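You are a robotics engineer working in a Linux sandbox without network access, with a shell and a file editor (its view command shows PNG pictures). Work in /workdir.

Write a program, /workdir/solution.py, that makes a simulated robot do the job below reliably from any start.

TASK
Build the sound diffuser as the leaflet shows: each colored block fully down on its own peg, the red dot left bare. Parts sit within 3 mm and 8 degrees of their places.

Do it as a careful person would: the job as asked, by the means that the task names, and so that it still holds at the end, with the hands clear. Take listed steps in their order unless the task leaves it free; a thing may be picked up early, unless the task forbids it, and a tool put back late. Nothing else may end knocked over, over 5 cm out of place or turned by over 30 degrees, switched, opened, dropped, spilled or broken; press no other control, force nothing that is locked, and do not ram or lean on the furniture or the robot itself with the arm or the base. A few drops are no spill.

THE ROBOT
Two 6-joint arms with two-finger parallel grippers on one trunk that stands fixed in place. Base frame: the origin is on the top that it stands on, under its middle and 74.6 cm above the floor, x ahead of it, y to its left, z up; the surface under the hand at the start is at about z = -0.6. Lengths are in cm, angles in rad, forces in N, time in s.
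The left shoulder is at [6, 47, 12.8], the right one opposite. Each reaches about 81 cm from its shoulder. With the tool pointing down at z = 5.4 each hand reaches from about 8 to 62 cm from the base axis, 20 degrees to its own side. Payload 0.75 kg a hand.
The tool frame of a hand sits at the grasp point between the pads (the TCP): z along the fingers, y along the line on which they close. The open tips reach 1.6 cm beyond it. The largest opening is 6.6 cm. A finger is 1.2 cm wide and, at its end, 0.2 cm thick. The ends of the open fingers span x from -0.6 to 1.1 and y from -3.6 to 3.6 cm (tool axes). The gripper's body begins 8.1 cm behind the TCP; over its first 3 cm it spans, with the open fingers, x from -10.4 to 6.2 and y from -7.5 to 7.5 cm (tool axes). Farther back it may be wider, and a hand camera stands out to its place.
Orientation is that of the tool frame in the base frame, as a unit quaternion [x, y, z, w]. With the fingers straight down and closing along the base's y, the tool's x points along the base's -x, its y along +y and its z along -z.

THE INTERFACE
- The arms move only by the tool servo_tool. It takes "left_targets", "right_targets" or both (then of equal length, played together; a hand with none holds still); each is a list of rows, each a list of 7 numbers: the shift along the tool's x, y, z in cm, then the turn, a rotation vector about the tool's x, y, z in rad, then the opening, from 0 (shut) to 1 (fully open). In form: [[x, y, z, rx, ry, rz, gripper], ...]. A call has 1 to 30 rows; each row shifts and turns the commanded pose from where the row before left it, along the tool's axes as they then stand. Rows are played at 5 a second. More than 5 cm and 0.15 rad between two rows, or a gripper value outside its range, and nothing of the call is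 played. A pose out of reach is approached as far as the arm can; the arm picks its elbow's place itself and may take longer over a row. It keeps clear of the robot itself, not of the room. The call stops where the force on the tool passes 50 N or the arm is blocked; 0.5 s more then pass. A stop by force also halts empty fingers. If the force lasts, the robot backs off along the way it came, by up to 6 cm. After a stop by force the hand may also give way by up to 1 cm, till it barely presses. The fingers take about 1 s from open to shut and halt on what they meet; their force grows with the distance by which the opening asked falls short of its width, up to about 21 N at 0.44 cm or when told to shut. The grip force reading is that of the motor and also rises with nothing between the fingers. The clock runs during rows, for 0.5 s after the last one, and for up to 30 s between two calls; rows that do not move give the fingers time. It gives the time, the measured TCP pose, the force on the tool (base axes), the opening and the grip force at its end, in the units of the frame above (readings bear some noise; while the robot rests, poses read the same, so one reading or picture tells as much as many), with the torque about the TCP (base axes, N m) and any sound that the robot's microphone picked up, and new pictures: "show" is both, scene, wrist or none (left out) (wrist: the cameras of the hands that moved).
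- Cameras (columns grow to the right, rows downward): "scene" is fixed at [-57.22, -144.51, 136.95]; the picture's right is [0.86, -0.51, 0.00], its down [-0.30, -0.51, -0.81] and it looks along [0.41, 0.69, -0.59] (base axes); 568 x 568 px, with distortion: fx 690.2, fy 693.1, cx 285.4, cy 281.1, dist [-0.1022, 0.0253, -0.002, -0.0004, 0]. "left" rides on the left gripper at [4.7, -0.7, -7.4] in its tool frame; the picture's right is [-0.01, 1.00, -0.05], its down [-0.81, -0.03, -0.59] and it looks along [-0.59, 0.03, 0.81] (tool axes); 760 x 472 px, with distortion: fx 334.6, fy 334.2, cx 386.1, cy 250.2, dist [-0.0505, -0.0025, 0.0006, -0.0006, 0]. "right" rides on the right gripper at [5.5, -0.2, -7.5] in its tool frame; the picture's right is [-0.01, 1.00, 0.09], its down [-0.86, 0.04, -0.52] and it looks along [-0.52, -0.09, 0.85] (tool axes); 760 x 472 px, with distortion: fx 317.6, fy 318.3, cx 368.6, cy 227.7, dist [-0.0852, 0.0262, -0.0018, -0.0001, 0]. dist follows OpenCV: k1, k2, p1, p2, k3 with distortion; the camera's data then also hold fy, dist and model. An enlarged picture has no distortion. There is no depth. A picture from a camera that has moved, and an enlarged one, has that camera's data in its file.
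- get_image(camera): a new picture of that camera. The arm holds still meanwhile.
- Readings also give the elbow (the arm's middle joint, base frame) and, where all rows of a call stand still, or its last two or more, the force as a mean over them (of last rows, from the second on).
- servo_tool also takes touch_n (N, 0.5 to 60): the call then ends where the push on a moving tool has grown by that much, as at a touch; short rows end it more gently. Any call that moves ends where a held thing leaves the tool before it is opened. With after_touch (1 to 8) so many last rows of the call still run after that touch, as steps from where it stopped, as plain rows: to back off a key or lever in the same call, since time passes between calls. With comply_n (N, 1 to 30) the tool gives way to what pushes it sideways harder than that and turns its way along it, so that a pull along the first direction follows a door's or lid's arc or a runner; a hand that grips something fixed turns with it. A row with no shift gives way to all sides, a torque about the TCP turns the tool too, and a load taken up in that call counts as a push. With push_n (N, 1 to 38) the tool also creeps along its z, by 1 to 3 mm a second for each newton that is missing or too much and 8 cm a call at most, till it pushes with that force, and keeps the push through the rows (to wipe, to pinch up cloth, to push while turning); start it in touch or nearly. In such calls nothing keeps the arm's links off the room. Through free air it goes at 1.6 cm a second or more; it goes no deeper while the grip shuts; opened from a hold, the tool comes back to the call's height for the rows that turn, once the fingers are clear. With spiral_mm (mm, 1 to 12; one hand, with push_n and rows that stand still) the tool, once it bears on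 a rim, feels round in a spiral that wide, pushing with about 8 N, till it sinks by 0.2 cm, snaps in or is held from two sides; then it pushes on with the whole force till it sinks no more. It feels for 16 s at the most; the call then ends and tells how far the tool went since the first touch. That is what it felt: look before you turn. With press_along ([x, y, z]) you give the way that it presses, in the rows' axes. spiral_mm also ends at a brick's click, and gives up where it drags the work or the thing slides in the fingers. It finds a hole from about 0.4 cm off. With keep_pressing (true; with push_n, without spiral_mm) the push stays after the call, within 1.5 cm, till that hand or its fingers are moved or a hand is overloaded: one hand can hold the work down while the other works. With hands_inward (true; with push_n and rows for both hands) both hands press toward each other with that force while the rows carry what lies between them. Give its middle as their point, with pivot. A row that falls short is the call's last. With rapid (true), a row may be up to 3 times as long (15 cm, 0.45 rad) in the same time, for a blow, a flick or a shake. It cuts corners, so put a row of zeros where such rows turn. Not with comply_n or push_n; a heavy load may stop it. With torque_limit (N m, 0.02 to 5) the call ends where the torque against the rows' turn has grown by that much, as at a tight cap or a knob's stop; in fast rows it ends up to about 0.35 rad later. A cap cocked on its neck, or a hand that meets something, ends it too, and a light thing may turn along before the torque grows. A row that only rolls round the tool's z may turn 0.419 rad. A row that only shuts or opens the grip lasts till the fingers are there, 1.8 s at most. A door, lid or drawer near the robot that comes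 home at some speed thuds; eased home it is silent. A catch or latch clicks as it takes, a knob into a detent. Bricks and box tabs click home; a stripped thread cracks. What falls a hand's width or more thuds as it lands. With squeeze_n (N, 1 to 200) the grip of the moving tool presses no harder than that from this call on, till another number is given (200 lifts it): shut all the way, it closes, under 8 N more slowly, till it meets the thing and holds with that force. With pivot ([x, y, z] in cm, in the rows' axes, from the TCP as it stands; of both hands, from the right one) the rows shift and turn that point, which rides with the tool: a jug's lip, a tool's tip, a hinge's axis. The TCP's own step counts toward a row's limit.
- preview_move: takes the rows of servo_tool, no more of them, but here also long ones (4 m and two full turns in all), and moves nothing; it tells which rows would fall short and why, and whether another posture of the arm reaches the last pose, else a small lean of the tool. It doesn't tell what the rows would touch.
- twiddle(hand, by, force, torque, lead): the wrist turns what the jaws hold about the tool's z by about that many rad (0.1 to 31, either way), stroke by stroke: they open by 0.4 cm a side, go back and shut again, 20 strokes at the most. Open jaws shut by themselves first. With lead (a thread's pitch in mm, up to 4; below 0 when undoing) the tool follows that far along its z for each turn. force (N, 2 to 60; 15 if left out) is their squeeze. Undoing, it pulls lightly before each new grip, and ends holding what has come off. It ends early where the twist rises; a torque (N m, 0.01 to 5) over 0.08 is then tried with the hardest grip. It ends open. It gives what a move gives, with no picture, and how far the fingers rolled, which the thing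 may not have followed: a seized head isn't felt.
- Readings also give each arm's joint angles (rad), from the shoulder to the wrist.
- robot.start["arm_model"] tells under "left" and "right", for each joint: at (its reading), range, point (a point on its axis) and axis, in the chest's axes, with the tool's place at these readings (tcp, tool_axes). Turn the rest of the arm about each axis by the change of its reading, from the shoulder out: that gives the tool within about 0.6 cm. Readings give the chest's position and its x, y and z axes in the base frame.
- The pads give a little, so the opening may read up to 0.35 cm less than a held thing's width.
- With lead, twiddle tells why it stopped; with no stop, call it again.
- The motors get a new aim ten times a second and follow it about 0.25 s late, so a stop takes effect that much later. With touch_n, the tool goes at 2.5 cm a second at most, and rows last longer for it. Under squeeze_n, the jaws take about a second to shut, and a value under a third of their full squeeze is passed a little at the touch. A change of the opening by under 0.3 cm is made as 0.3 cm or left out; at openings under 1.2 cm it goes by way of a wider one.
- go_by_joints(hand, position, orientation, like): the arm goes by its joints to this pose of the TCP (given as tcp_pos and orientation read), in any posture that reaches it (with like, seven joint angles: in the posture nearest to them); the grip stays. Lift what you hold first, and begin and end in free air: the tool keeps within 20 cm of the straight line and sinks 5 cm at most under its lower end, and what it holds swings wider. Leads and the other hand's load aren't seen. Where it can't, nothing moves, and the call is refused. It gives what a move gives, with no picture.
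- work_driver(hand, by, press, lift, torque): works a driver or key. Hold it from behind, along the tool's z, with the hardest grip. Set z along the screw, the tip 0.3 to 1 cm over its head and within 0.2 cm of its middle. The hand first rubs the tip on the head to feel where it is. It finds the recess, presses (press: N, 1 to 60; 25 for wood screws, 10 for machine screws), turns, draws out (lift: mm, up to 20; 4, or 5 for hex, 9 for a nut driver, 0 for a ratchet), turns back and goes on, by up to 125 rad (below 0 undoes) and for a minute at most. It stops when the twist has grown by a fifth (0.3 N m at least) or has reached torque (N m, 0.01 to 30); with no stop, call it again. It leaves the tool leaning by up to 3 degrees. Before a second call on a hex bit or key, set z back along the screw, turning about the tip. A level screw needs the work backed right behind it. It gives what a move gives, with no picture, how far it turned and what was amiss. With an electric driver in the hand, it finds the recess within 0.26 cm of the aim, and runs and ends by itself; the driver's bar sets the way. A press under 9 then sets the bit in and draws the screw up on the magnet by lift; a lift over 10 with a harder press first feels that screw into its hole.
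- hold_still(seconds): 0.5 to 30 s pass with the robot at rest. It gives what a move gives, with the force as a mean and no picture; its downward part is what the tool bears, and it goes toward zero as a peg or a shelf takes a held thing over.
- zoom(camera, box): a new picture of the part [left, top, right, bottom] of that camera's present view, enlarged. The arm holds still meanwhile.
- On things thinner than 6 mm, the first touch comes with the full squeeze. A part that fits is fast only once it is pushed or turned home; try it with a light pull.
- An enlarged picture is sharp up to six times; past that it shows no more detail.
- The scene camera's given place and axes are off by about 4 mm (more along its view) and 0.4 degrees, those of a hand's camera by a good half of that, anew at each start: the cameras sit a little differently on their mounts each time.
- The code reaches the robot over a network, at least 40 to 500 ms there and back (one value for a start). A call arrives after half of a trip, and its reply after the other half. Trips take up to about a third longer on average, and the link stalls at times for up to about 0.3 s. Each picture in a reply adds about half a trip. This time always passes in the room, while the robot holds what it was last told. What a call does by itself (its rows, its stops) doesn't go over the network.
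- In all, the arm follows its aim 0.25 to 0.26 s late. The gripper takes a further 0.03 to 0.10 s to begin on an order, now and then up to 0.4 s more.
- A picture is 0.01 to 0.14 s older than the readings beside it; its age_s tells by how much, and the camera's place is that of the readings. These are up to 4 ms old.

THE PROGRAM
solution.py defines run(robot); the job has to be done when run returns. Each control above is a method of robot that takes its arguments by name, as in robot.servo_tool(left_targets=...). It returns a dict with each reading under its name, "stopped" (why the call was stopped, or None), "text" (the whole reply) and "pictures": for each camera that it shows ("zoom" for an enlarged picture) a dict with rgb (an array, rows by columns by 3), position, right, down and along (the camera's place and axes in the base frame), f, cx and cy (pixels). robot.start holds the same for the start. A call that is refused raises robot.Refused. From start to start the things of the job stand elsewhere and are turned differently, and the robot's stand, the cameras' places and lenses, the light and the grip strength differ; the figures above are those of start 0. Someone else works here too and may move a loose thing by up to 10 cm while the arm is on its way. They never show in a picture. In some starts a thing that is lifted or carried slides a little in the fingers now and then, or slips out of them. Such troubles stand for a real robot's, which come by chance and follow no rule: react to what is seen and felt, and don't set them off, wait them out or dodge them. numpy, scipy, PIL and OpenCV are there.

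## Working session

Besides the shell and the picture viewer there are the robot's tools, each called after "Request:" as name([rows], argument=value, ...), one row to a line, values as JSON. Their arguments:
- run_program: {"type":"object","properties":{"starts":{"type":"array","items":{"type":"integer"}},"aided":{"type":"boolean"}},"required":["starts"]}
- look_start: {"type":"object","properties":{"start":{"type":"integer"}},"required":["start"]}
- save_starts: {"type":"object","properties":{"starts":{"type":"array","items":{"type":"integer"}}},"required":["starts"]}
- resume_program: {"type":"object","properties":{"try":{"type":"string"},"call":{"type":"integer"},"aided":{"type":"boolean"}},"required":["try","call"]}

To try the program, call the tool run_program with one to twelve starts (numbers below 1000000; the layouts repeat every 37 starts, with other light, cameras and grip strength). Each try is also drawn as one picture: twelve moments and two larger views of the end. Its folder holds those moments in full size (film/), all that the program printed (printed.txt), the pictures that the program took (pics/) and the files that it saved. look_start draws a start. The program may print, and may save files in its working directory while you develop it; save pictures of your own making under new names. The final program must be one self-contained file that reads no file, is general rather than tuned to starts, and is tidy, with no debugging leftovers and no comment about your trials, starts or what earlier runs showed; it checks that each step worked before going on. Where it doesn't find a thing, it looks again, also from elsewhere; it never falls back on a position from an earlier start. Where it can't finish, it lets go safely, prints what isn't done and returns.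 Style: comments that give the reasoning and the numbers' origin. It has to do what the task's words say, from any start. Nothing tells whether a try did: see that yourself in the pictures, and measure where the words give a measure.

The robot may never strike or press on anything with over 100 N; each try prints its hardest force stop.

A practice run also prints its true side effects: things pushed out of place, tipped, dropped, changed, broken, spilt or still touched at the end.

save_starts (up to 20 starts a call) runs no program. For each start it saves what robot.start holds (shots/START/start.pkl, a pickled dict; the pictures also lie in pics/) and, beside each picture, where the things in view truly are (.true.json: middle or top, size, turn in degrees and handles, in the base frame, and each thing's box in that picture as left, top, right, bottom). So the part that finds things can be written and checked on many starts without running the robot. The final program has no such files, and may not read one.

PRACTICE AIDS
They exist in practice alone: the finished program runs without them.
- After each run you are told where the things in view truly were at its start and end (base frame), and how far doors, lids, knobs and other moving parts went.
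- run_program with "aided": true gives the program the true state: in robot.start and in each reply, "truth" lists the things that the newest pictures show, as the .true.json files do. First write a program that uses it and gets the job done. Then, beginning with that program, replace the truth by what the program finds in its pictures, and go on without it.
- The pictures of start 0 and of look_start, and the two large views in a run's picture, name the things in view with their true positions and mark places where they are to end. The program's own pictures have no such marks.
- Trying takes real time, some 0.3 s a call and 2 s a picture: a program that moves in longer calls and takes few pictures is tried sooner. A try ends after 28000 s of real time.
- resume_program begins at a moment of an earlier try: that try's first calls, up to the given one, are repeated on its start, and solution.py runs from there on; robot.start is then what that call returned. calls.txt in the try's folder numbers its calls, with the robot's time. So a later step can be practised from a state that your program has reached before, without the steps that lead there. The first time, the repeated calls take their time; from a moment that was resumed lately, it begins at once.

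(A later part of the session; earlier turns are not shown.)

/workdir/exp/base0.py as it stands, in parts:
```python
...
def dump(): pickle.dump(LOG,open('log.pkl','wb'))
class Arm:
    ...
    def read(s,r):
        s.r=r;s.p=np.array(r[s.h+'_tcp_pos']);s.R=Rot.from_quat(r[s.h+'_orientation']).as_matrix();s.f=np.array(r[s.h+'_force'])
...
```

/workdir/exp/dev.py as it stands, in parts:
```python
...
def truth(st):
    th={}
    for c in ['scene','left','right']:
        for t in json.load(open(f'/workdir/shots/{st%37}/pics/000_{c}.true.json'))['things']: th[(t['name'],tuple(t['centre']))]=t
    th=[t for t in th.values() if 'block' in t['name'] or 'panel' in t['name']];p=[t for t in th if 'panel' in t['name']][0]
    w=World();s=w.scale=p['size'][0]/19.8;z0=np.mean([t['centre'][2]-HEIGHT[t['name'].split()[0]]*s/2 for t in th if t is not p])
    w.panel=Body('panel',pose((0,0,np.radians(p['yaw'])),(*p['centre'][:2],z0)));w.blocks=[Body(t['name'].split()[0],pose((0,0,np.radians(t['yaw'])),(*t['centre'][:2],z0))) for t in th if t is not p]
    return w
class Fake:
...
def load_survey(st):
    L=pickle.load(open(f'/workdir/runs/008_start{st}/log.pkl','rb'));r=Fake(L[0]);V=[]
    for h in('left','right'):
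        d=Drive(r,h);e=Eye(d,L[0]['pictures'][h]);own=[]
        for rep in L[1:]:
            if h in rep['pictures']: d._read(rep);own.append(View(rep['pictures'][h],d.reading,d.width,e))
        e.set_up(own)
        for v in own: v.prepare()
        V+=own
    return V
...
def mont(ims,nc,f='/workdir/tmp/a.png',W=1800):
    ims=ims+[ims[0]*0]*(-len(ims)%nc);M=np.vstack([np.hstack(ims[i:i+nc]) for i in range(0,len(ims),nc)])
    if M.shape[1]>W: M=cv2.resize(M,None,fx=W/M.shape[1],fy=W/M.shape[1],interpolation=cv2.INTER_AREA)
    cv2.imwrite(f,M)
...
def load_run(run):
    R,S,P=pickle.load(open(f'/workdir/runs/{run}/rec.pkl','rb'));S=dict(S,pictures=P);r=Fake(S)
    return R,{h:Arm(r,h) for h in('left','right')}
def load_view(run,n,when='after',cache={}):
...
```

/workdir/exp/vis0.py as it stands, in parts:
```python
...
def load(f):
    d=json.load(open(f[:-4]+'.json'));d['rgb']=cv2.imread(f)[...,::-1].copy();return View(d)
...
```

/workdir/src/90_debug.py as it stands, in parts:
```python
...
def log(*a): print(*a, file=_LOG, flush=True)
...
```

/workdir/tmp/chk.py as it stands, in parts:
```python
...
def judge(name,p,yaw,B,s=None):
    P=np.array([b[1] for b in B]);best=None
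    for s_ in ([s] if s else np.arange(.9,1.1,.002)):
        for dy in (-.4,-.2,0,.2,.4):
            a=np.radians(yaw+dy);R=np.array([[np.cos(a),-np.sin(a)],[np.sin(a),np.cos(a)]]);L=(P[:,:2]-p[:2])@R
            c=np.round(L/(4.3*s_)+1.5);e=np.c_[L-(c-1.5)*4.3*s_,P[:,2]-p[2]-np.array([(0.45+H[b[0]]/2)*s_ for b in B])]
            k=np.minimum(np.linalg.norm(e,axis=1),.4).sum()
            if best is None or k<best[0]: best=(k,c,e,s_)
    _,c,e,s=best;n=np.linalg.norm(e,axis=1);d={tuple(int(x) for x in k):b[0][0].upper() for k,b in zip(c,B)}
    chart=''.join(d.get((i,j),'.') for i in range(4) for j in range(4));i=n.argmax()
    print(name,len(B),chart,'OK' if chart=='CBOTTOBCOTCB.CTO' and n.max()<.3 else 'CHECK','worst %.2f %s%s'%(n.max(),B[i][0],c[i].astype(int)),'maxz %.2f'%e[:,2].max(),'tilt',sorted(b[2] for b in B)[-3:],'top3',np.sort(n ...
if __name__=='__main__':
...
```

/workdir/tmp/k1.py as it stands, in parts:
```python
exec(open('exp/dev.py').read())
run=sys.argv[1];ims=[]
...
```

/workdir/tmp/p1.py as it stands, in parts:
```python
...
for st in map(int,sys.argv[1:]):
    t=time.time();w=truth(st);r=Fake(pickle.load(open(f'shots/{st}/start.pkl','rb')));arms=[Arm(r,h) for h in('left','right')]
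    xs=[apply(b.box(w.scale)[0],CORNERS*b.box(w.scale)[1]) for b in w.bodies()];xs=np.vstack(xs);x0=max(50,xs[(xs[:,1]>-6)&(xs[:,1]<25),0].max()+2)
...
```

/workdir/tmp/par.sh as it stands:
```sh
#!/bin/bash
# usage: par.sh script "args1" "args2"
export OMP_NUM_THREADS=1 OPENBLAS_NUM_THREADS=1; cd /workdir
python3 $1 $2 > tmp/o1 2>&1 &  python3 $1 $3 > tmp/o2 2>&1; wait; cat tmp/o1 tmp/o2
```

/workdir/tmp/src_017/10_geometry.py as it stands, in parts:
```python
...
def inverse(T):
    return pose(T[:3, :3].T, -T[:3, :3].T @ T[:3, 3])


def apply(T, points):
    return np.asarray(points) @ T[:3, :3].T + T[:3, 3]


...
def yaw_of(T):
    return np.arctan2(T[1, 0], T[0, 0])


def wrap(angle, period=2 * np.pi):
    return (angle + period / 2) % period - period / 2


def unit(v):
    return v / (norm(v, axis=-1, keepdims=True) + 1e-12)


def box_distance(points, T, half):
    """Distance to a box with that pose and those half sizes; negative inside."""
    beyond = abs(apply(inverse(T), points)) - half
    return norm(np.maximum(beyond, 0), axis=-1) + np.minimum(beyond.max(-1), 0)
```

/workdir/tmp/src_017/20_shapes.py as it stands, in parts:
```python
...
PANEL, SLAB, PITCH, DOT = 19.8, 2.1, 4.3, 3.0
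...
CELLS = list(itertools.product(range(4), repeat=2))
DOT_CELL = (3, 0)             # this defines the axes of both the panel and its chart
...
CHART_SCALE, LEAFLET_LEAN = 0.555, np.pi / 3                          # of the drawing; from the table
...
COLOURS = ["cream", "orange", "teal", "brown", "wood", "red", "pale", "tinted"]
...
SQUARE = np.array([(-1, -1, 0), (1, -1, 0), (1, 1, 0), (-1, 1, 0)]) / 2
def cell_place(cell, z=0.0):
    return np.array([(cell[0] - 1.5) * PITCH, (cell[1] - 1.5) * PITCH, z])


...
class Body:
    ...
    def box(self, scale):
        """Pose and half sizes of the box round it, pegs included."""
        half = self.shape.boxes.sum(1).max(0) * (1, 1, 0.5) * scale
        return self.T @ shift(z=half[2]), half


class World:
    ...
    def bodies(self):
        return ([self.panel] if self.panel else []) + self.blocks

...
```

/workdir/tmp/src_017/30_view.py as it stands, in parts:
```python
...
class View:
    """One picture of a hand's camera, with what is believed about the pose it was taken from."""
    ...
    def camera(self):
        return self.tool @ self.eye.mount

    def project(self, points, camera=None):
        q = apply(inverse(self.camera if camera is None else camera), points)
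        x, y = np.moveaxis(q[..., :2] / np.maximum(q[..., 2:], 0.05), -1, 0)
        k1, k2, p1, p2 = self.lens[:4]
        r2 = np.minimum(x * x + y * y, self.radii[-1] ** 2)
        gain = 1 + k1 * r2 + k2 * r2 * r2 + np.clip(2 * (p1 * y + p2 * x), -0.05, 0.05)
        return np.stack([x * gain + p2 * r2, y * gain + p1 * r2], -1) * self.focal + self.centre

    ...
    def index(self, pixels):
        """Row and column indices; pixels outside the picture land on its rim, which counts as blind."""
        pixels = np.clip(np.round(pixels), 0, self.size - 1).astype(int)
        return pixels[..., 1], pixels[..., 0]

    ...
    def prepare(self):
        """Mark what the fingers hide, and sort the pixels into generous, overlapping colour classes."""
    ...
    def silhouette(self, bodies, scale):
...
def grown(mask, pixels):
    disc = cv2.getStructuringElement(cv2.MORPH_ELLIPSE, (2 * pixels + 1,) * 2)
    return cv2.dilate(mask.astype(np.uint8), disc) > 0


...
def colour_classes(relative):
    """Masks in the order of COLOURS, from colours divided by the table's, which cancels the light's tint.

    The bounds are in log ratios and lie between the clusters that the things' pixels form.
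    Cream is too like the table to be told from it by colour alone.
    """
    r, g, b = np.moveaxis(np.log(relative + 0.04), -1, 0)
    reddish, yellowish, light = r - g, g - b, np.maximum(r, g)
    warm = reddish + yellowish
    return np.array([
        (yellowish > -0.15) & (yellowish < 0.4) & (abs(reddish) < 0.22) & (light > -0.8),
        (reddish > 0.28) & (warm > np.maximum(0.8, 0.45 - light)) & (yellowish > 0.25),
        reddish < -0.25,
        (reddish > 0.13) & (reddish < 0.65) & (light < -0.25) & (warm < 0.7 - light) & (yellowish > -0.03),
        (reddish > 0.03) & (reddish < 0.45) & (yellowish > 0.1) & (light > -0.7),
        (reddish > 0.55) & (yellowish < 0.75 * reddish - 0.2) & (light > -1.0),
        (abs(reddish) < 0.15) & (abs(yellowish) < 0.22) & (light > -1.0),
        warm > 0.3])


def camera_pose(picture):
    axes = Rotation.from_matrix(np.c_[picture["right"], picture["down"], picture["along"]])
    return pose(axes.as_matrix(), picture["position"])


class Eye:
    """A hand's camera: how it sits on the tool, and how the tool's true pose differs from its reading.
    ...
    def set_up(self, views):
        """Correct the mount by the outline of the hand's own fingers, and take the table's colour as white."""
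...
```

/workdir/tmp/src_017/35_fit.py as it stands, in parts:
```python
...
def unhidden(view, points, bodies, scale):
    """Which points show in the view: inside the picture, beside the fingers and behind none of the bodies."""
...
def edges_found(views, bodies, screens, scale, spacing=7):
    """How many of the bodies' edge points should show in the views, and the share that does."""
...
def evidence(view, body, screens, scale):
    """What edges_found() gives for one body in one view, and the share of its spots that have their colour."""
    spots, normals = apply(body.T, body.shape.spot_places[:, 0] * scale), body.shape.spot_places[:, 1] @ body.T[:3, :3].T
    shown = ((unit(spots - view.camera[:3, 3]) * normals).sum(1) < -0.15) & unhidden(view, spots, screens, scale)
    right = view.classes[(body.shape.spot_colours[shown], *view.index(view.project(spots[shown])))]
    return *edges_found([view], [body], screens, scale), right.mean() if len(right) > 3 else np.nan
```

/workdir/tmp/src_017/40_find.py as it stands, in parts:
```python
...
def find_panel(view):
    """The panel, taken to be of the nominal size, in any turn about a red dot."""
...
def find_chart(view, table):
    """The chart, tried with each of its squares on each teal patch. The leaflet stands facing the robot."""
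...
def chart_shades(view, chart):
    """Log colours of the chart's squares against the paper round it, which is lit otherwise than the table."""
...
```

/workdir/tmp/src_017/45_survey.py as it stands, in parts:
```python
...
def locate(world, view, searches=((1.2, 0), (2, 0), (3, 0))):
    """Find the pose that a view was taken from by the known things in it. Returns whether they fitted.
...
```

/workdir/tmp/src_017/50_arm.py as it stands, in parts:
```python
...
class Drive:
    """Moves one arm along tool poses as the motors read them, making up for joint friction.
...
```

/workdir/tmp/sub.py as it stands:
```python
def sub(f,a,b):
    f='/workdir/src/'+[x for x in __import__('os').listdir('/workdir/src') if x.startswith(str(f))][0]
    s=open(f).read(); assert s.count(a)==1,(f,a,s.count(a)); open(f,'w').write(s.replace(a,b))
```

Request:
save_starts(starts=[1020,1021,1022,1023,1024,1025,1026,1027,1028,1029,1030,1031,1032,1033,1034,1035,1036,1037,1038,1039])

```text
shots/1020: start.pkl, pics/000_scene.true.json, pics/000_right.true.json, pics/000_left.true.json
shots/1021: start.pkl, pics/000_scene.true.json, pics/000_right.true.json, pics/000_left.true.json
shots/1022: start.pkl, pics/000_scene.true.json, pics/000_right.true.json, pics/000_left.true.json
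shots/1023: start.pkl, pics/000_scene.true.json, pics/000_right.true.json, pics/000_left.true.json
shots/1024: start.pkl, pics/000_scene.true.json, pics/000_right.true.json, pics/000_left.true.json
shots/1025: start.pkl, pics/000_scene.true.json, pics/000_right.true.json, pics/000_left.true.json
shots/1026: start.pkl, pics/000_scene.true.json, pics/000_right.true.json, pics/000_left.true.json
shots/1027: start.pkl, pics/000_scene.true.json, pics/000_right.true.json, pics/000_left.true.json
shots/1028: start.pkl, pics/000_scene.true.json, pics/000_right.true.json, pics/000_left.true.json
shots/1029: start.pkl, pics/000_scene.true.json, pics/000_right.true.json, pics/000_left.true.json
shots/1030: start.pkl, pics/000_scene.true.json, pics/000_right.true.json, pics/000_left.true.json
shots/1031: start.pkl, pics/000_scene.true.json, pics/000_right.true.json, pics/000_left.true.json
shots/1032: start.pkl, pics/000_scene.true.json, pics/000_right.true.json, pics/000_left.true.json
shots/1033: start.pkl, pics/000_scene.true.json, pics/000_right.true.json, pics/000_left.true.json
shots/1034: start.pkl, pics/000_scene.true.json, pics/000_right.true.json, pics/000_left.true.json
shots/1035: start.pkl, pics/000_scene.true.json, pics/000_right.true.json, pics/000_left.true.json
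shots/1036: start.pkl, pics/000_scene.true.json, pics/000_right.true.json, pics/000_left.true.json
shots/1037: start.pkl, pics/000_scene.true.json, pics/000_right.true.json, pics/000_left.true.json
shots/1038: start.pkl, pics/000_scene.true.json, pics/000_right.true.json, pics/000_left.true.json
shots/1039: start.pkl, pics/000_scene.true.json, pics/000_right.true.json, pics/000_left.true.json
```

```bash
cd /workdir && cat > tmp/k2.py <<'E'
exec(open('exp/dev.py').read())
ims=[]
for st in [36,1035,1,38,1000,1037,2,39,1001,1038,3,1002,1039,27,1026,4,1003,5,1004,6]:
    im=cv2.imread(f'shots/{st}/pics/000_left.png');cv2.putText(im,f'{st} ({st%37})',(5,460),0,1.5,(0,255,255),3);ims.append(im)
mont(ims,5,W=1700)
for st in (36,1035,1,38,1000):
    print(st,[(t['centre'],t['size']) for t in json.load(open(f'shots/{st}/pics/000_scene.true.json'))['things'][:2]])
E
python3 tmp/k2.py
```

```text
36 [([38.9, 9.6, 1.3], [19.1, 19.1, 3.2]), ([17.9, 12.7, 1.4], [3.9, 3.9, 3.4])]
1035 [([38.9, 9.6, 1.3], [19.1, 19.1, 3.2]), ([17.9, 12.7, 1.4], [3.9, 3.9, 3.4])]
1 [([33.9, 9.9, 0.8], [18.6, 18.6, 3.1]), ([27.5, 24.4, 0.9], [3.7, 3.7, 3.3])]
38 [([33.9, 9.9, 0.8], [18.6, 18.6, 3.1]), ([27.5, 24.4, 0.9], [3.7, 3.7, 3.3])]
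1000 [([34.0, 9.9, 0.8], [18.6, 18.6, 3.1]), ([27.5, 24.4, 0.9], [3.7, 3.7, 3.3])]
```

View /workdir/tmp/a.png

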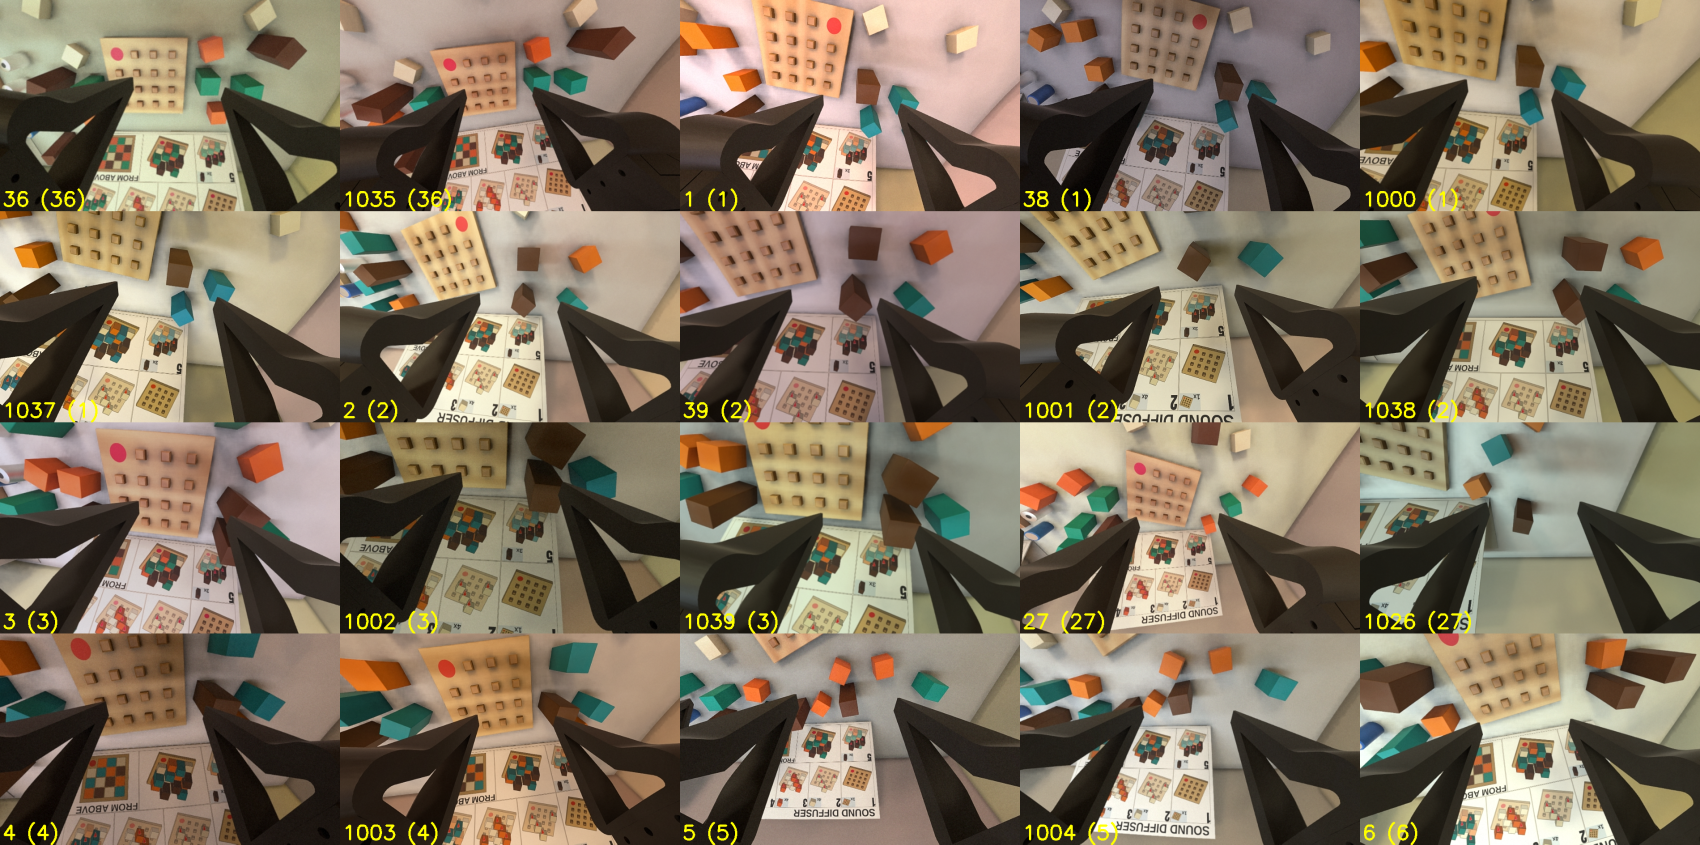

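Request:
save_starts(starts=[1040,1041,1042,1043,1044,1045,1046,1047,1048,1049,1050,1051,1052,1053,1054,1055,1056,1057,1058,1059])

```text
shots/1040: start.pkl, pics/000_scene.true.json, pics/000_right.true.json, pics/000_left.true.json
shots/1041: start.pkl, pics/000_scene.true.json, pics/000_right.true.json, pics/000_left.true.json
shots/1042: start.pkl, pics/000_scene.true.json, pics/000_right.true.json, pics/000_left.true.json
shots/1043: start.pkl, pics/000_scene.true.json, pics/000_right.true.json, pics/000_left.true.json
shots/1044: start.pkl, pics/000_scene.true.json, pics/000_right.true.json, pics/000_left.true.json
shots/1045: start.pkl, pics/000_scene.true.json, pics/000_right.true.json, pics/000_left.true.json
shots/1046: start.pkl, pics/000_scene.true.json, pics/000_right.true.json, pics/000_left.true.json
shots/1047: start.pkl, pics/000_scene.true.json, pics/000_right.true.json, pics/000_left.true.json
shots/1048: start.pkl, pics/000_scene.true.json, pics/000_right.true.json, pics/000_left.true.json
shots/1049: start.pkl, pics/000_scene.true.json, pics/000_right.true.json, pics/000_left.true.json
shots/1050: start.pkl, pics/000_scene.true.json, pics/000_right.true.json, pics/000_left.true.json
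shots/1051: start.pkl, pics/000_scene.true.json, pics/000_right.true.json, pics/000_left.true.json
shots/1052: start.pkl, pics/000_scene.true.json, pics/000_right.true.json, pics/000_left.true.json
shots/1053: start.pkl, pics/000_scene.true.json, pics/000_right.true.json, pics/000_left.true.json
shots/1054: start.pkl, pics/000_scene.true.json, pics/000_right.true.json, pics/000_left.true.json
shots/1055: start.pkl, pics/000_scene.true.json, pics/000_right.true.json, pics/000_left.true.json
shots/1056: start.pkl, pics/000_scene.true.json, pics/000_right.true.json, pics/000_left.true.json
shots/1057: start.pkl, pics/000_scene.true.json, pics/000_right.true.json, pics/000_left.true.json
shots/1058: start.pkl, pics/000_scene.true.json, pics/000_right.true.json, pics/000_left.true.json
shots/1059: start.pkl, pics/000_scene.true.json, pics/000_right.true.json, pics/000_left.true.json
```

Request:
save_starts(starts=[1060,1061,1062,1063,1064,1065,1066,1067,1068,1069,1070,1071,1072,1073,1074,1075,1076,1077,1078,1079])

```text
shots/1060: start.pkl, pics/000_scene.true.json, pics/000_right.true.json, pics/000_left.true.json
shots/1061: start.pkl, pics/000_scene.true.json, pics/000_right.true.json, pics/000_left.true.json
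shots/1062: start.pkl, pics/000_scene.true.json, pics/000_right.true.json, pics/000_left.true.json
shots/1063: start.pkl, pics/000_scene.true.json, pics/000_right.true.json, pics/000_left.true.json
shots/1064: start.pkl, pics/000_scene.true.json, pics/000_right.true.json, pics/000_left.true.json
shots/1065: start.pkl, pics/000_scene.true.json, pics/000_right.true.json, pics/000_left.true.json
shots/1066: start.pkl, pics/000_scene.true.json, pics/000_right.true.json, pics/000_left.true.json
shots/1067: start.pkl, pics/000_scene.true.json, pics/000_right.true.json, pics/000_left.true.json
shots/1068: start.pkl, pics/000_scene.true.json, pics/000_right.true.json, pics/000_left.true.json
shots/1069: start.pkl, pics/000_scene.true.json, pics/000_right.true.json, pics/000_left.true.json
shots/1070: start.pkl, pics/000_scene.true.json, pics/000_right.true.json, pics/000_left.true.json
shots/1071: start.pkl, pics/000_scene.true.json, pics/000_right.true.json, pics/000_left.true.json
shots/1072: start.pkl, pics/000_scene.true.json, pics/000_right.true.json, pics/000_left.true.json
shots/1073: start.pkl, pics/000_scene.true.json, pics/000_right.true.json, pics/000_left.true.json
shots/1074: start.pkl, pics/000_scene.true.json, pics/000_right.true.json, pics/000_left.true.json
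shots/1075: start.pkl, pics/000_scene.true.json, pics/000_right.true.json, pics/000_left.true.json
shots/1076: start.pkl, pics/000_scene.true.json, pics/000_right.true.json, pics/000_left.true.json
shots/1077: start.pkl, pics/000_scene.true.json, pics/000_right.true.json, pics/000_left.true.json
shots/1078: start.pkl, pics/000_scene.true.json, pics/000_right.true.json, pics/000_left.true.json
shots/1079: start.pkl, pics/000_scene.true.json, pics/000_right.true.json, pics/000_left.true.json
```

Request:
save_starts(starts=[1080,1081,1082,1083,1084,1085,1086,1087,1088,1089,1090,1091,1092,1093,1094,1095,1096,1097,1098,1099])

```text
shots/1080: start.pkl, pics/000_scene.true.json, pics/000_right.true.json, pics/000_left.true.json
shots/1081: start.pkl, pics/000_scene.true.json, pics/000_right.true.json, pics/000_left.true.json
shots/1082: start.pkl, pics/000_scene.true.json, pics/000_right.true.json, pics/000_left.true.json
shots/1083: start.pkl, pics/000_scene.true.json, pics/000_right.true.json, pics/000_left.true.json
shots/1084: start.pkl, pics/000_scene.true.json, pics/000_right.true.json, pics/000_left.true.json
shots/1085: start.pkl, pics/000_scene.true.json, pics/000_right.true.json, pics/000_left.true.json
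shots/1086: start.pkl, pics/000_scene.true.json, pics/000_right.true.json, pics/000_left.true.json
shots/1087: start.pkl, pics/000_scene.true.json, pics/000_right.true.json, pics/000_left.true.json
shots/1088: start.pkl, pics/000_scene.true.json, pics/000_right.true.json, pics/000_left.true.json
shots/1089: start.pkl, pics/000_scene.true.json, pics/000_right.true.json, pics/000_left.true.json
shots/1090: start.pkl, pics/000_scene.true.json, pics/000_right.true.json, pics/000_left.true.json
shots/1091: start.pkl, pics/000_scene.true.json, pics/000_right.true.json, pics/000_left.true.json
shots/1092: start.pkl, pics/000_scene.true.json, pics/000_right.true.json, pics/000_left.true.json
shots/1093: start.pkl, pics/000_scene.true.json, pics/000_right.true.json, pics/000_left.true.json
shots/1094: start.pkl, pics/000_scene.true.json, pics/000_right.true.json, pics/000_left.true.json
shots/1095: start.pkl, pics/000_scene.true.json, pics/000_right.true.json, pics/000_left.true.json
shots/1096: start.pkl, pics/000_scene.true.json, pics/000_right.true.json, pics/000_left.true.json
shots/1097: start.pkl, pics/000_scene.true.json, pics/000_right.true.json, pics/000_left.true.json
shots/1098: start.pkl, pics/000_scene.true.json, pics/000_right.true.json, pics/000_left.true.json
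shots/1099: start.pkl, pics/000_scene.true.json, pics/000_right.true.json, pics/000_left.true.json
```

```bash
cd /workdir && cat > tmp/k3.py <<'E'
"""colour samples of the things' spots in the start pictures"""
exec(open('exp/dev.py').read())
OUT=[]
def samples(w,v):
    im=cv2.GaussianBlur(v.image,(0,0),1.0)
    for body in w.bodies():
        spots,normals=apply(body.T,body.shape.spot_places[:,0]*w.scale),body.shape.spot_places[:,1]@body.T[:3,:3].T
        shown=((unit(spots-v.camera[:3,3])*normals).sum(1)<-.3)&unhidden(v,spots,w.bodies(),w.scale)
        c,sh=edges_found([v],[body],w.bodies(),w.scale)
        if c<10 or sh<.7: continue
        for px,k,n in zip(im[v.index(v.project(spots[shown]))],body.shape.spot_colours[shown],normals[shown]): yield (k,n[2]>.5,*px,*v.eye.white)
    G=np.array([(x,y,w.table) for x in range(8,50,4) for y in range(-14,40,4)]);G=G[np.min([box_distance(G,*b.box(w.scale)) for b in w.bodies()],0)>1.5];G=G[unhidden(v,G,w.bodies(),w.scale)]
    sil=grown(v.silhouette(w.bodies(),w.scale),4);at=v.index(v.project(G))
    for px in im[at][~sil[at]]: yield (6,1,*px,*v.eye.white)
for a in sys.argv[1:]:
    if 'start' in a:
        R,A=load_run(a)
        for n in [n for n,r in enumerate(R) if 'tool' in r][:150:5]:
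            w,v=load_view(a,n);OUT+=[(10000+int(a.split('start')[1]),v.rec['side']=='right',*s) for s in samples(w,v)]
        continue
    st=int(a);S=pickle.load(open(f'shots/{st}/start.pkl','rb'));r=Fake(S)
    for h in('left','right'):
        w=truth(st);d=Drive(r,h);e=Eye(d,S['pictures'][h]);v=View(S['pictures'][h],d.reading,d.width,e);e.set_up([v]);v.prepare()
        if not locate(w,v): print(st,h,'not located');continue
        X=np.array(list(samples(w,v)));T=X[X[:,0]==6]
        if len(T)<4: print(st,h,'no table');continue
        wh=np.median(T[:,2:5],0);off=np.log(e.white/wh)
        if np.ptp(off)>.08 or abs(off).max()>.3: X[:,5:8]=wh
        OUT+=[(st,h=='right',*s) for s in X]
np.save(f'tmp/col_{sys.argv[1]}.npy',np.array(OUT,float))
E
timeout 570 tmp/par.sh tmp/k3.py "$(seq 0 39) $(seq 1000 1029) 018_start36 018_start24 018_start26 018_start27 018_start28 016_start2 016_start3 016_start7" "$(seq 1030 1099) 018_start31 018_start32 018_start35 016_start10 016_start11 016_start12 015_start1 015_start4 015_start6 015_start18" | tr '\n' ';'
```

```text
30 right no table;1015 right no table;1021 left no table;1035 right no table;1058 right no table;1066 right no table;1077 right no table;1088 right no table;1095 right no table;
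```

```bash
cd /workdir && python3 -c "import matplotlib" ; cat > tmp/k4.py <<'E'
exec(open('exp/dev.py').read())
X=np.vstack([np.load(f) for f in glob.glob('tmp/col_*.npy')]);K=X[:,2].astype(int);rel=X[:,4:7]/X[:,7:10]
r,g,b=np.log(rel+.04).T;red,yel,light=r-g,g-b,np.maximum(r,g);cam=(X[:,0]*2+X[:,1]).astype(int)
C=colour_classes(rel)
print(len(X))
for k in range(7):
    sh=sorted((C[k,(K==k)&(cam==c)].mean(),c//2) for c in set(cam[K==k]) if ((K==k)&(cam==c)).sum()>5)
    print(COLOURS[k],len(sh),'worst',[('%.2f'%a,int(c)) for a,c in sh[:7]],'| takes',' '.join('%s %.2f'%(COLOURS[j][:2],C[k,K==j].mean()) for j in range(7)))
col=[(160,200,200),(0,140,255),(160,160,0),(30,50,110),(0,200,0),(200,0,255),(120,120,120)]
def plot(x,y,xr,yr):
    im=np.full((800,800,3),255,np.uint8);f=lambda a,b:(int((a-xr[0])/(xr[1]-xr[0])*800),int((yr[1]-b)/(yr[1]-yr[0])*800))
    for t in np.arange(-3,3,.25):
        cv2.line(im,f(t,-9),f(t,9),(220,220,220));cv2.line(im,f(-9,t),f(9,t),(220,220,220));cv2.putText(im,'%.2f'%t,(f(t,0)[0]-15,795),0,.4,(0,0,0));cv2.putText(im,'%.2f'%t,(0,f(0,t)[1]),0,.4,(0,0,0))
    for i in np.random.permutation(len(X)):
        if X[i,0]<10000 or i%6==0: cv2.circle(im,f(x[i],y[i]),1,col[K[i]],-1)
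    return im
mont([plot(red,yel,(-1.25,1.75),(-.75,1.5)),plot(red+yel,light,(-.5,2.5),(-2.5,1))],2)
E
python3 tmp/k4.py
```

```text
85604
cream 132 worst [('0.62', 10035), ('0.70', 10007), ('0.74', 10004), ('0.75', 10024), ('0.76', 10024), ('0.76', 10012), ('0.78', 10028)] | takes cr 0.88 or 0.00 te 0.00 br 0.04 wo 0.92 re 0.01 pa 0.99
orange 286 worst [('0.00', 1079), ('0.12', 36), ('0.22', 1092), ('0.31', 10026), ('0.38', 1007), ('0.40', 1097), ('0.55', 1054)] | takes cr 0.00 or 0.94 te 0.00 br 0.01 wo 0.01 re 0.24 pa 0.00
teal 298 worst [('0.76', 1092), ('0.81', 1018), ('0.86', 1086), ('0.93', 1094), ('0.93', 1049), ('0.93', 10036), ('0.94', 13)] | takes cr 0.00 or 0.00 te 0.99 br 0.00 wo 0.00 re 0.00 pa 0.00
brown 282 worst [('0.47', 1087), ('0.65', 1014), ('0.67', 9), ('0.71', 1039), ('0.73', 1087), ('0.78', 9), ('0.78', 11)] | takes cr 0.16 or 0.06 te 0.00 br 0.98 wo 0.05 re 0.00 pa 0.00
wood 289 worst [('0.00', 26), ('0.00', 1043), ('0.00', 10026), ('0.08', 27), ('0.20', 1052), ('0.21', 26), ('0.25', 22)] | takes cr 0.34 or 0.13 te 0.00 br 0.32 wo 0.89 re 0.01 pa 0.01
red 204 worst [('0.00', 16), ('0.00', 24), ('0.00', 31), ('0.00', 1003), ('0.00', 1042), ('0.00', 1062), ('0.00', 1062)] | takes cr 0.00 or 0.01 te 0.00 br 0.00 wo 0.00 re 0.90 pa 0.00
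pale 301 worst [('0.91', 1082), ('0.91', 1008), ('0.93', 10036), ('0.94', 10007), ('0.94', 1043), ('0.95', 10036), ('0.95', 9)] | takes cr 0.74 or 0.00 te 0.00 br 0.00 wo 0.37 re 0.00 pa 0.99Traceback (most recent call last):
  File "<string>", line 1, in <module>
    import matplotlib
ModuleNotFoundError: No module named 'matplotlib'
```

View /workdir/tmp/a.png

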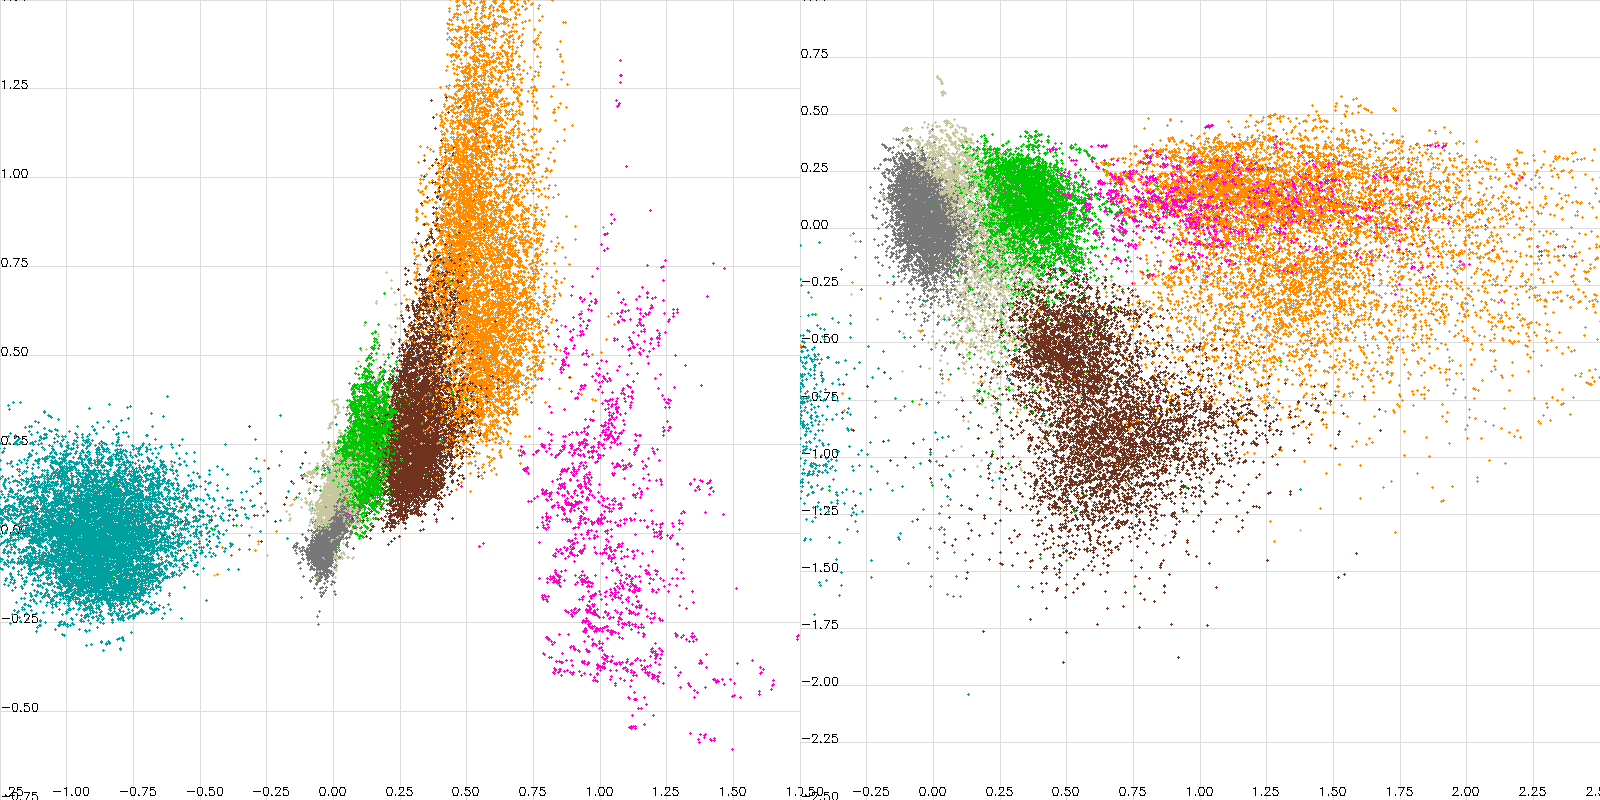

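```bash
cd /workdir && sed -i 's/^mont.*/mont([plot(red,yel,(-.5,1.75),(-.75,3)),plot(red,light,(-.5,1.5),(-2.25,.75))],2)/' tmp/k4.py && python3 tmp/k4.py >/dev/null
```

```text
(no output)
```

View /workdir/tmp/a.png

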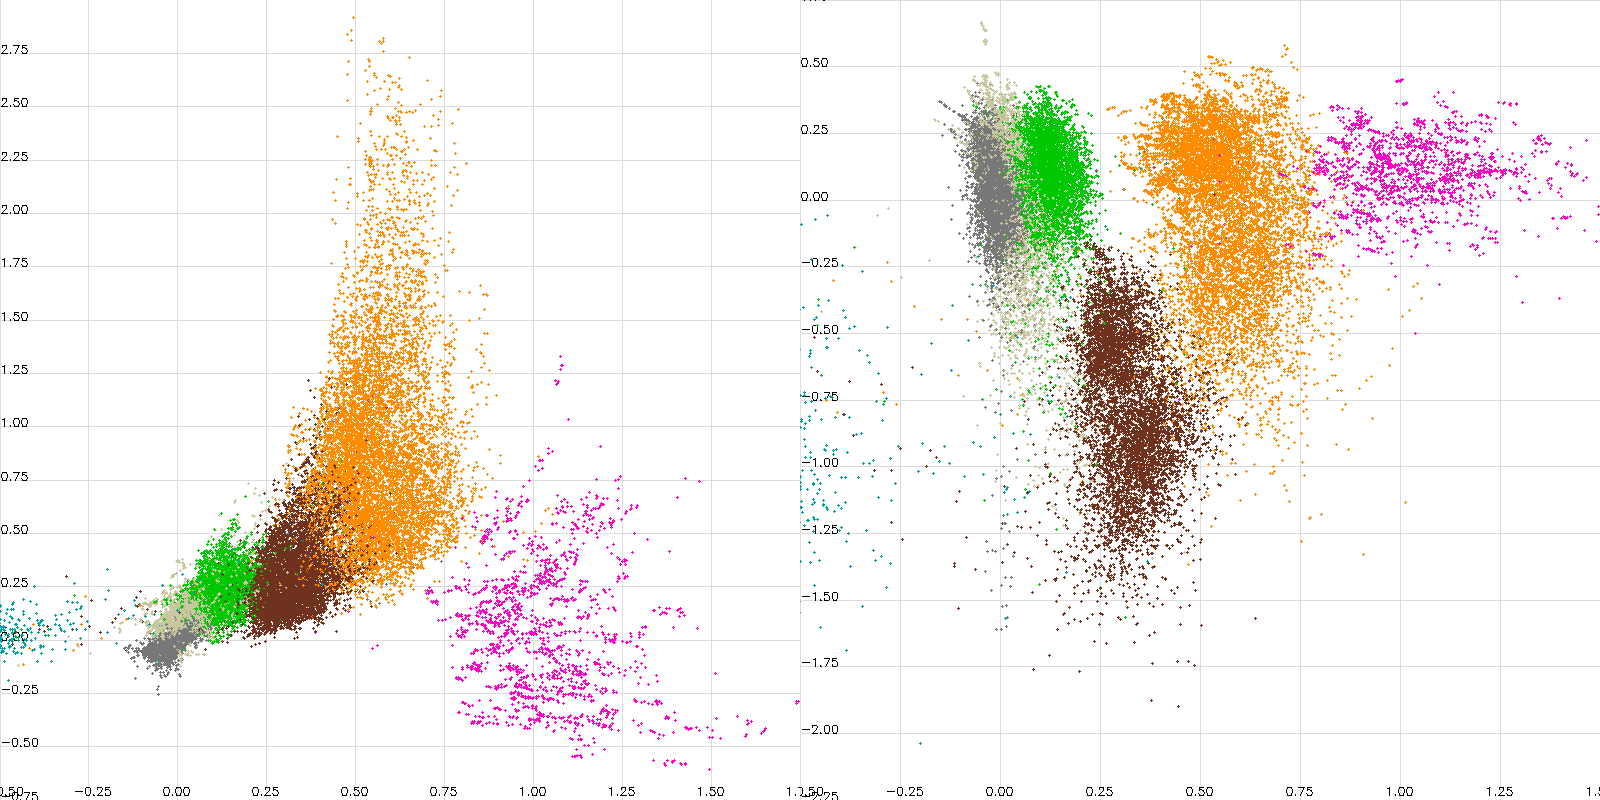

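```bash
cd /workdir && cat tmp/sub.py; python3 - <<'E'
exec(open('tmp/sub.py').read())
s=open('src/30_view.py').read();a=s.index('    The bounds are in log ratios');b=s.index('def camera_pose')
sub(30,s[a:b],'''    The bounds are in log ratios and lie just outside the clusters that the things' pixels form. They lean
    on red against green, which changes least with hue and light. Cream can't be told from the table by colour.
    """
    r, g, b = np.moveaxis(np.log(relative + 0.04), -1, 0)
    reddish, yellowish, light = r - g, g - b, np.maximum(r, g)
    warm = reddish + yellowish
    return np.array([
        (yellowish > -0.15) & (yellowish < 0.45) & (abs(reddish) < 0.22) & (light > -0.9),
        (reddish > 0.26 - 0.22 * np.minimum(light, 0)) & (yellowish > 0.05) & (light > -1.2),
        reddish < -0.25,
        (reddish > 0.13) & (reddish < 0.65) & (light < np.minimum(0.25 - 1.4 * reddish, -0.12)) & (yellowish > -0.06),
        (reddish > 0.01) & (reddish < 0.4) & (warm > 0.07) & (light > -0.8),
        (reddish > 0.6) & (yellowish < 3 * (reddish - 0.55)) & (light > -0.6),
        (abs(reddish) < 0.15) & (abs(yellowish) < 0.22) & (light > -1.0),
        warm > 0.3])


''')
E
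python3 tmp/k4.py
cat > tmp/k5.py <<'E'
"""panel finder, chart reader and block finder on the start pictures"""
exec(open('exp/dev.py').read())
OUT=[]
for st in map(int,sys.argv[1:]):
    S=pickle.load(open(f'shots/{st}/start.pkl','rb'));r=Fake(S)
    for h in('left','right'):
        w=truth(st);d=Drive(r,h);e=Eye(d,S['pictures'][h]);v=View(S['pictures'][h],d.reading,d.width,e);e.set_up([v]);v.prepare()
        if not locate(w,v): continue
        G=np.array([(x,y,w.table) for x in range(8,50,2) for y in range(-14,40,2)]);G=G[np.min([box_distance(G,*b.box(w.scale)) for b in w.bodies()],0)>1.5];G=G[unhidden(v,G,w.bodies(),w.scale)]
        if len(G)<8: continue
        wh=np.median(v.image[v.index(v.project(G))],0);off=np.log(e.white/wh)
        if np.ptp(off)>.08 or abs(off).max()>.3: e.white=wh;v.prepare()
        dot=apply(w.panel.T,(cell_place(DOT_CELL,SLAB)+SQUARE*3)*w.scale);o=dict(st=st,h=h,tool=v.tool,white=e.white)
        if unhidden(v,dot,w.blocks,w.scale).all():
            m,p=find_panel(v);o['panel']=(m,edges_found([v],[w.panel],w.bodies(),w.scale)[0],m>0 and abs(wrap(yaw_of(p.T)-yaw_of(w.panel.T)))<.1)
        m,c=find_chart(v,w.table);o['chart']=m;o['cam']=v.camera
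        if m>0:
            o['T']=c.T;o['shades']=chart_shades(v,c)
            o['spots']=v.image[v.index(v.project(apply(c.T,c.shape.spot_places[:,0]*CHART_SCALE)))]/e.white
            o['ev']=evidence(v,c,[],CHART_SCALE)
        OUT.append(o)
pickle.dump(OUT,open(f'tmp/k5_{sys.argv[1]}.pkl','wb'))
E
sed -i 's/        warm > 0.3\])/        warm > 0.12])/' src/30_view.py
time timeout 570 tmp/par.sh tmp/k5.py "$(seq 0 39) $(seq 1000 1029)" "$(seq 1030 1099)"
```

```text
def sub(f,a,b):
    f='/workdir/src/'+[x for x in __import__('os').listdir('/workdir/src') if x.startswith(str(f))][0]
    s=open(f).read(); assert s.count(a)==1,(f,a,s.count(a)); open(f,'w').write(s.replace(a,b))
85604
cream 132 worst [('0.64', 10035), ('0.71', 10007), ('0.79', 10024), ('0.79', 10024), ('0.80', 10004), ('0.81', 10028), ('0.81', 10012)] | takes cr 0.90 or 0.00 te 0.00 br 0.05 wo 0.94 re 0.01 pa 0.99
orange 286 worst [('0.25', 1079), ('0.82', 1026), ('0.87', 28), ('0.88', 1079), ('0.90', 1051), ('0.90', 10028), ('0.92', 15)] | takes cr 0.01 or 0.99 te 0.00 br 0.08 wo 0.01 re 0.42 pa 0.00
teal 298 worst [('0.76', 1092), ('0.81', 1018), ('0.86', 1086), ('0.93', 1094), ('0.93', 1049), ('0.93', 10036), ('0.94', 13)] | takes cr 0.00 or 0.00 te 0.99 br 0.00 wo 0.00 re 0.00 pa 0.00
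brown 282 worst [('0.67', 1036), ('0.78', 11), ('0.84', 20), ('0.86', 1032), ('0.89', 5), ('0.90', 4), ('0.90', 1034)] | takes cr 0.18 or 0.07 te 0.00 br 0.99 wo 0.10 re 0.00 pa 0.00
wood 289 worst [('0.33', 1052), ('0.65', 10007), ('0.75', 22), ('0.80', 16), ('0.80', 1009), ('0.80', 10024), ('0.81', 13)] | takes cr 0.51 or 0.04 te 0.00 br 0.44 wo 0.96 re 0.01 pa 0.05
red 204 worst [('0.75', 10018), ('0.78', 10024), ('0.79', 10024), ('0.83', 10004), ('0.84', 10028), ('0.84', 10003), ('0.85', 10002)] | takes cr 0.00 or 0.03 te 0.00 br 0.00 wo 0.00 re 0.97 pa 0.00
pale 301 worst [('0.91', 1082), ('0.91', 1008), ('0.93', 10036), ('0.94', 10007), ('0.94', 1043), ('0.95', 10036), ('0.95', 9)] | takes cr 0.74 or 0.00 te 0.00 br 0.00 wo 0.37 re 0.00 pa 0.99
real	1m40.150s
user	3m14.074s
sys	0m0.964s
```

```bash
cd /workdir && cat > tmp/k6.py <<'E'
exec(open('exp/dev.py').read())
O=sum((pickle.load(open(f,'rb')) for f in glob.glob('tmp/k5_*.pkl')),[])
P=[o for o in O if 'panel' in o];bad=[o for o in P if not(o['panel'][0]>30 and o['panel'][2])]
print('panel',len(P),'bad',[(o['st'],o['h'][0],round(o['panel'][0]),o['panel'][1]) for o in bad])
C=[o for o in O if o['chart']>35];print('charts',len(C),'of',len(O))
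# where the chart should show, from other starts of the layout
miss=[]
for o in O:
    same=[c for c in C if c['st']%37==o['st']%37]
    if same and o['chart']<=35:
        S=pickle.load(open(f"shots/{o['st']}/start.pkl",'rb'));d=Drive(Fake(S),o['h']);e=Eye(d,S['pictures'][o['h']]);v=View(S['pictures'][o['h']],d.reading,d.width,e);e.white=o['white'];e.mount=inverse(o['tool'])@o['cam'];v.tool=o['tool'];v.prepare()
        X=apply(same[0]['T'],np.array([cell_place(c) for c in CELLS])*1.3*CHART_SCALE)
        if (~v.blind[v.index(v.project(X))]).all():
            x,y=np.clip(v.project(X).mean(0).astype(int)-90,0,(580,292));im=v.image[y:y+180,x:x+180,::-1].astype(np.uint8).copy();cv2.putText(im,'%d%s %d'%(o['st'],o['h'][0],o['chart']),(2,12),0,.45,(255,0,0));miss.append(im)
print('missed',len(miss))
if miss: mont(miss,8)
L=np.array(list('CBOTTOBCOTCB.CTO'));rows=[]
for o in C:
    sh=o['shades'];rots=[np.rot90(sh,q) for q in range(4)];f=lambda s:(s.reshape(16,3)[L=='T']@(-1,1,0)).sum();s=max(rots,key=f).reshape(16,3)
    gap=lambda a,b,t:(s[np.isin(L,list(a))]@t).min()-(s[np.isin(L,list(b))]@t).max()
    r,g,b=np.log(o['spots']+.04).T;n=len(r)//2
    rows.append((o['st'],s[12]@(1,-2,1)-(s[[0,3,15]]@(1,-2,1)).max(),s[12]@(1,-1,0)-(s[[0,3,15]]@(1,-1,0)).max(),gap('T','COB',(-1,1,0)),gap('C','OB',(0,0,1)),gap('C','OB',(-1,2,0)),gap('O','B',(1,0,0)),gap('O','B',(2,-1,0)),np.median((r-b)[:n]),np.median((r-g)[:n]),np.median(r[:n]),np.median((r-g)[n:]),np.median((g-b)[n:]),np.median(g[n:]),*o['ev']))
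rows=np.array(rows);print('st dot dot2 teal cream cream2 orange orange2 | rim warm red light| paper red yel light | n share col');print(np.percentile(rows,[0,2,10,50,90,98,100],axis=0))
E
python3 tmp/k6.py
```

```text
panel 148 bad []
charts 117 of 277
missed 8
st dot dot2 teal cream cream2 orange orange2 | rim warm red light| paper red yel light | n share col
[[   0.     -1.02   -1.7    -0.32   -0.94   -0.88   -0.75   -0.9     0.29    0.08   -0.64   -0.08   -0.13   -0.81   92.      0.67    0.81]
 [   2.64   -0.9    -1.53   -0.28   -0.6    -0.58   -0.6    -0.76    0.31    0.09   -0.57   -0.06   -0.07   -0.2    95.64    0.71    0.81]
 [  14.6    -0.31   -0.53   -0.12   -0.13   -0.15    0.22    0.24    0.35    0.11   -0.47   -0.03   -0.04   -0.11  113.      0.73    0.86]
 [1034.      0.76    0.33    0.73    0.79    0.98    0.61    0.9     0.45    0.16   -0.26    0.01    0.02    0.1   171.      0.86    0.94]
 [1084.4     1.07    0.4     0.89    0.96    1.12    0.69    1.01    0.59    0.2    -0.11    0.04    0.06    0.27  191.8     0.94    1.  ]
 [1096.36    1.22    0.43    0.97    0.99    1.19    0.71    1.1     0.64    0.24   -0.01    0.05    0.09    0.33  237.36    0.97    1.  ]
 [1099.      1.38    0.48    1.11    1.05    1.23    0.73    1.13    0.7     0.25    0.07    0.07    0.11    0.47  251.      0.98    1.  ]]
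```

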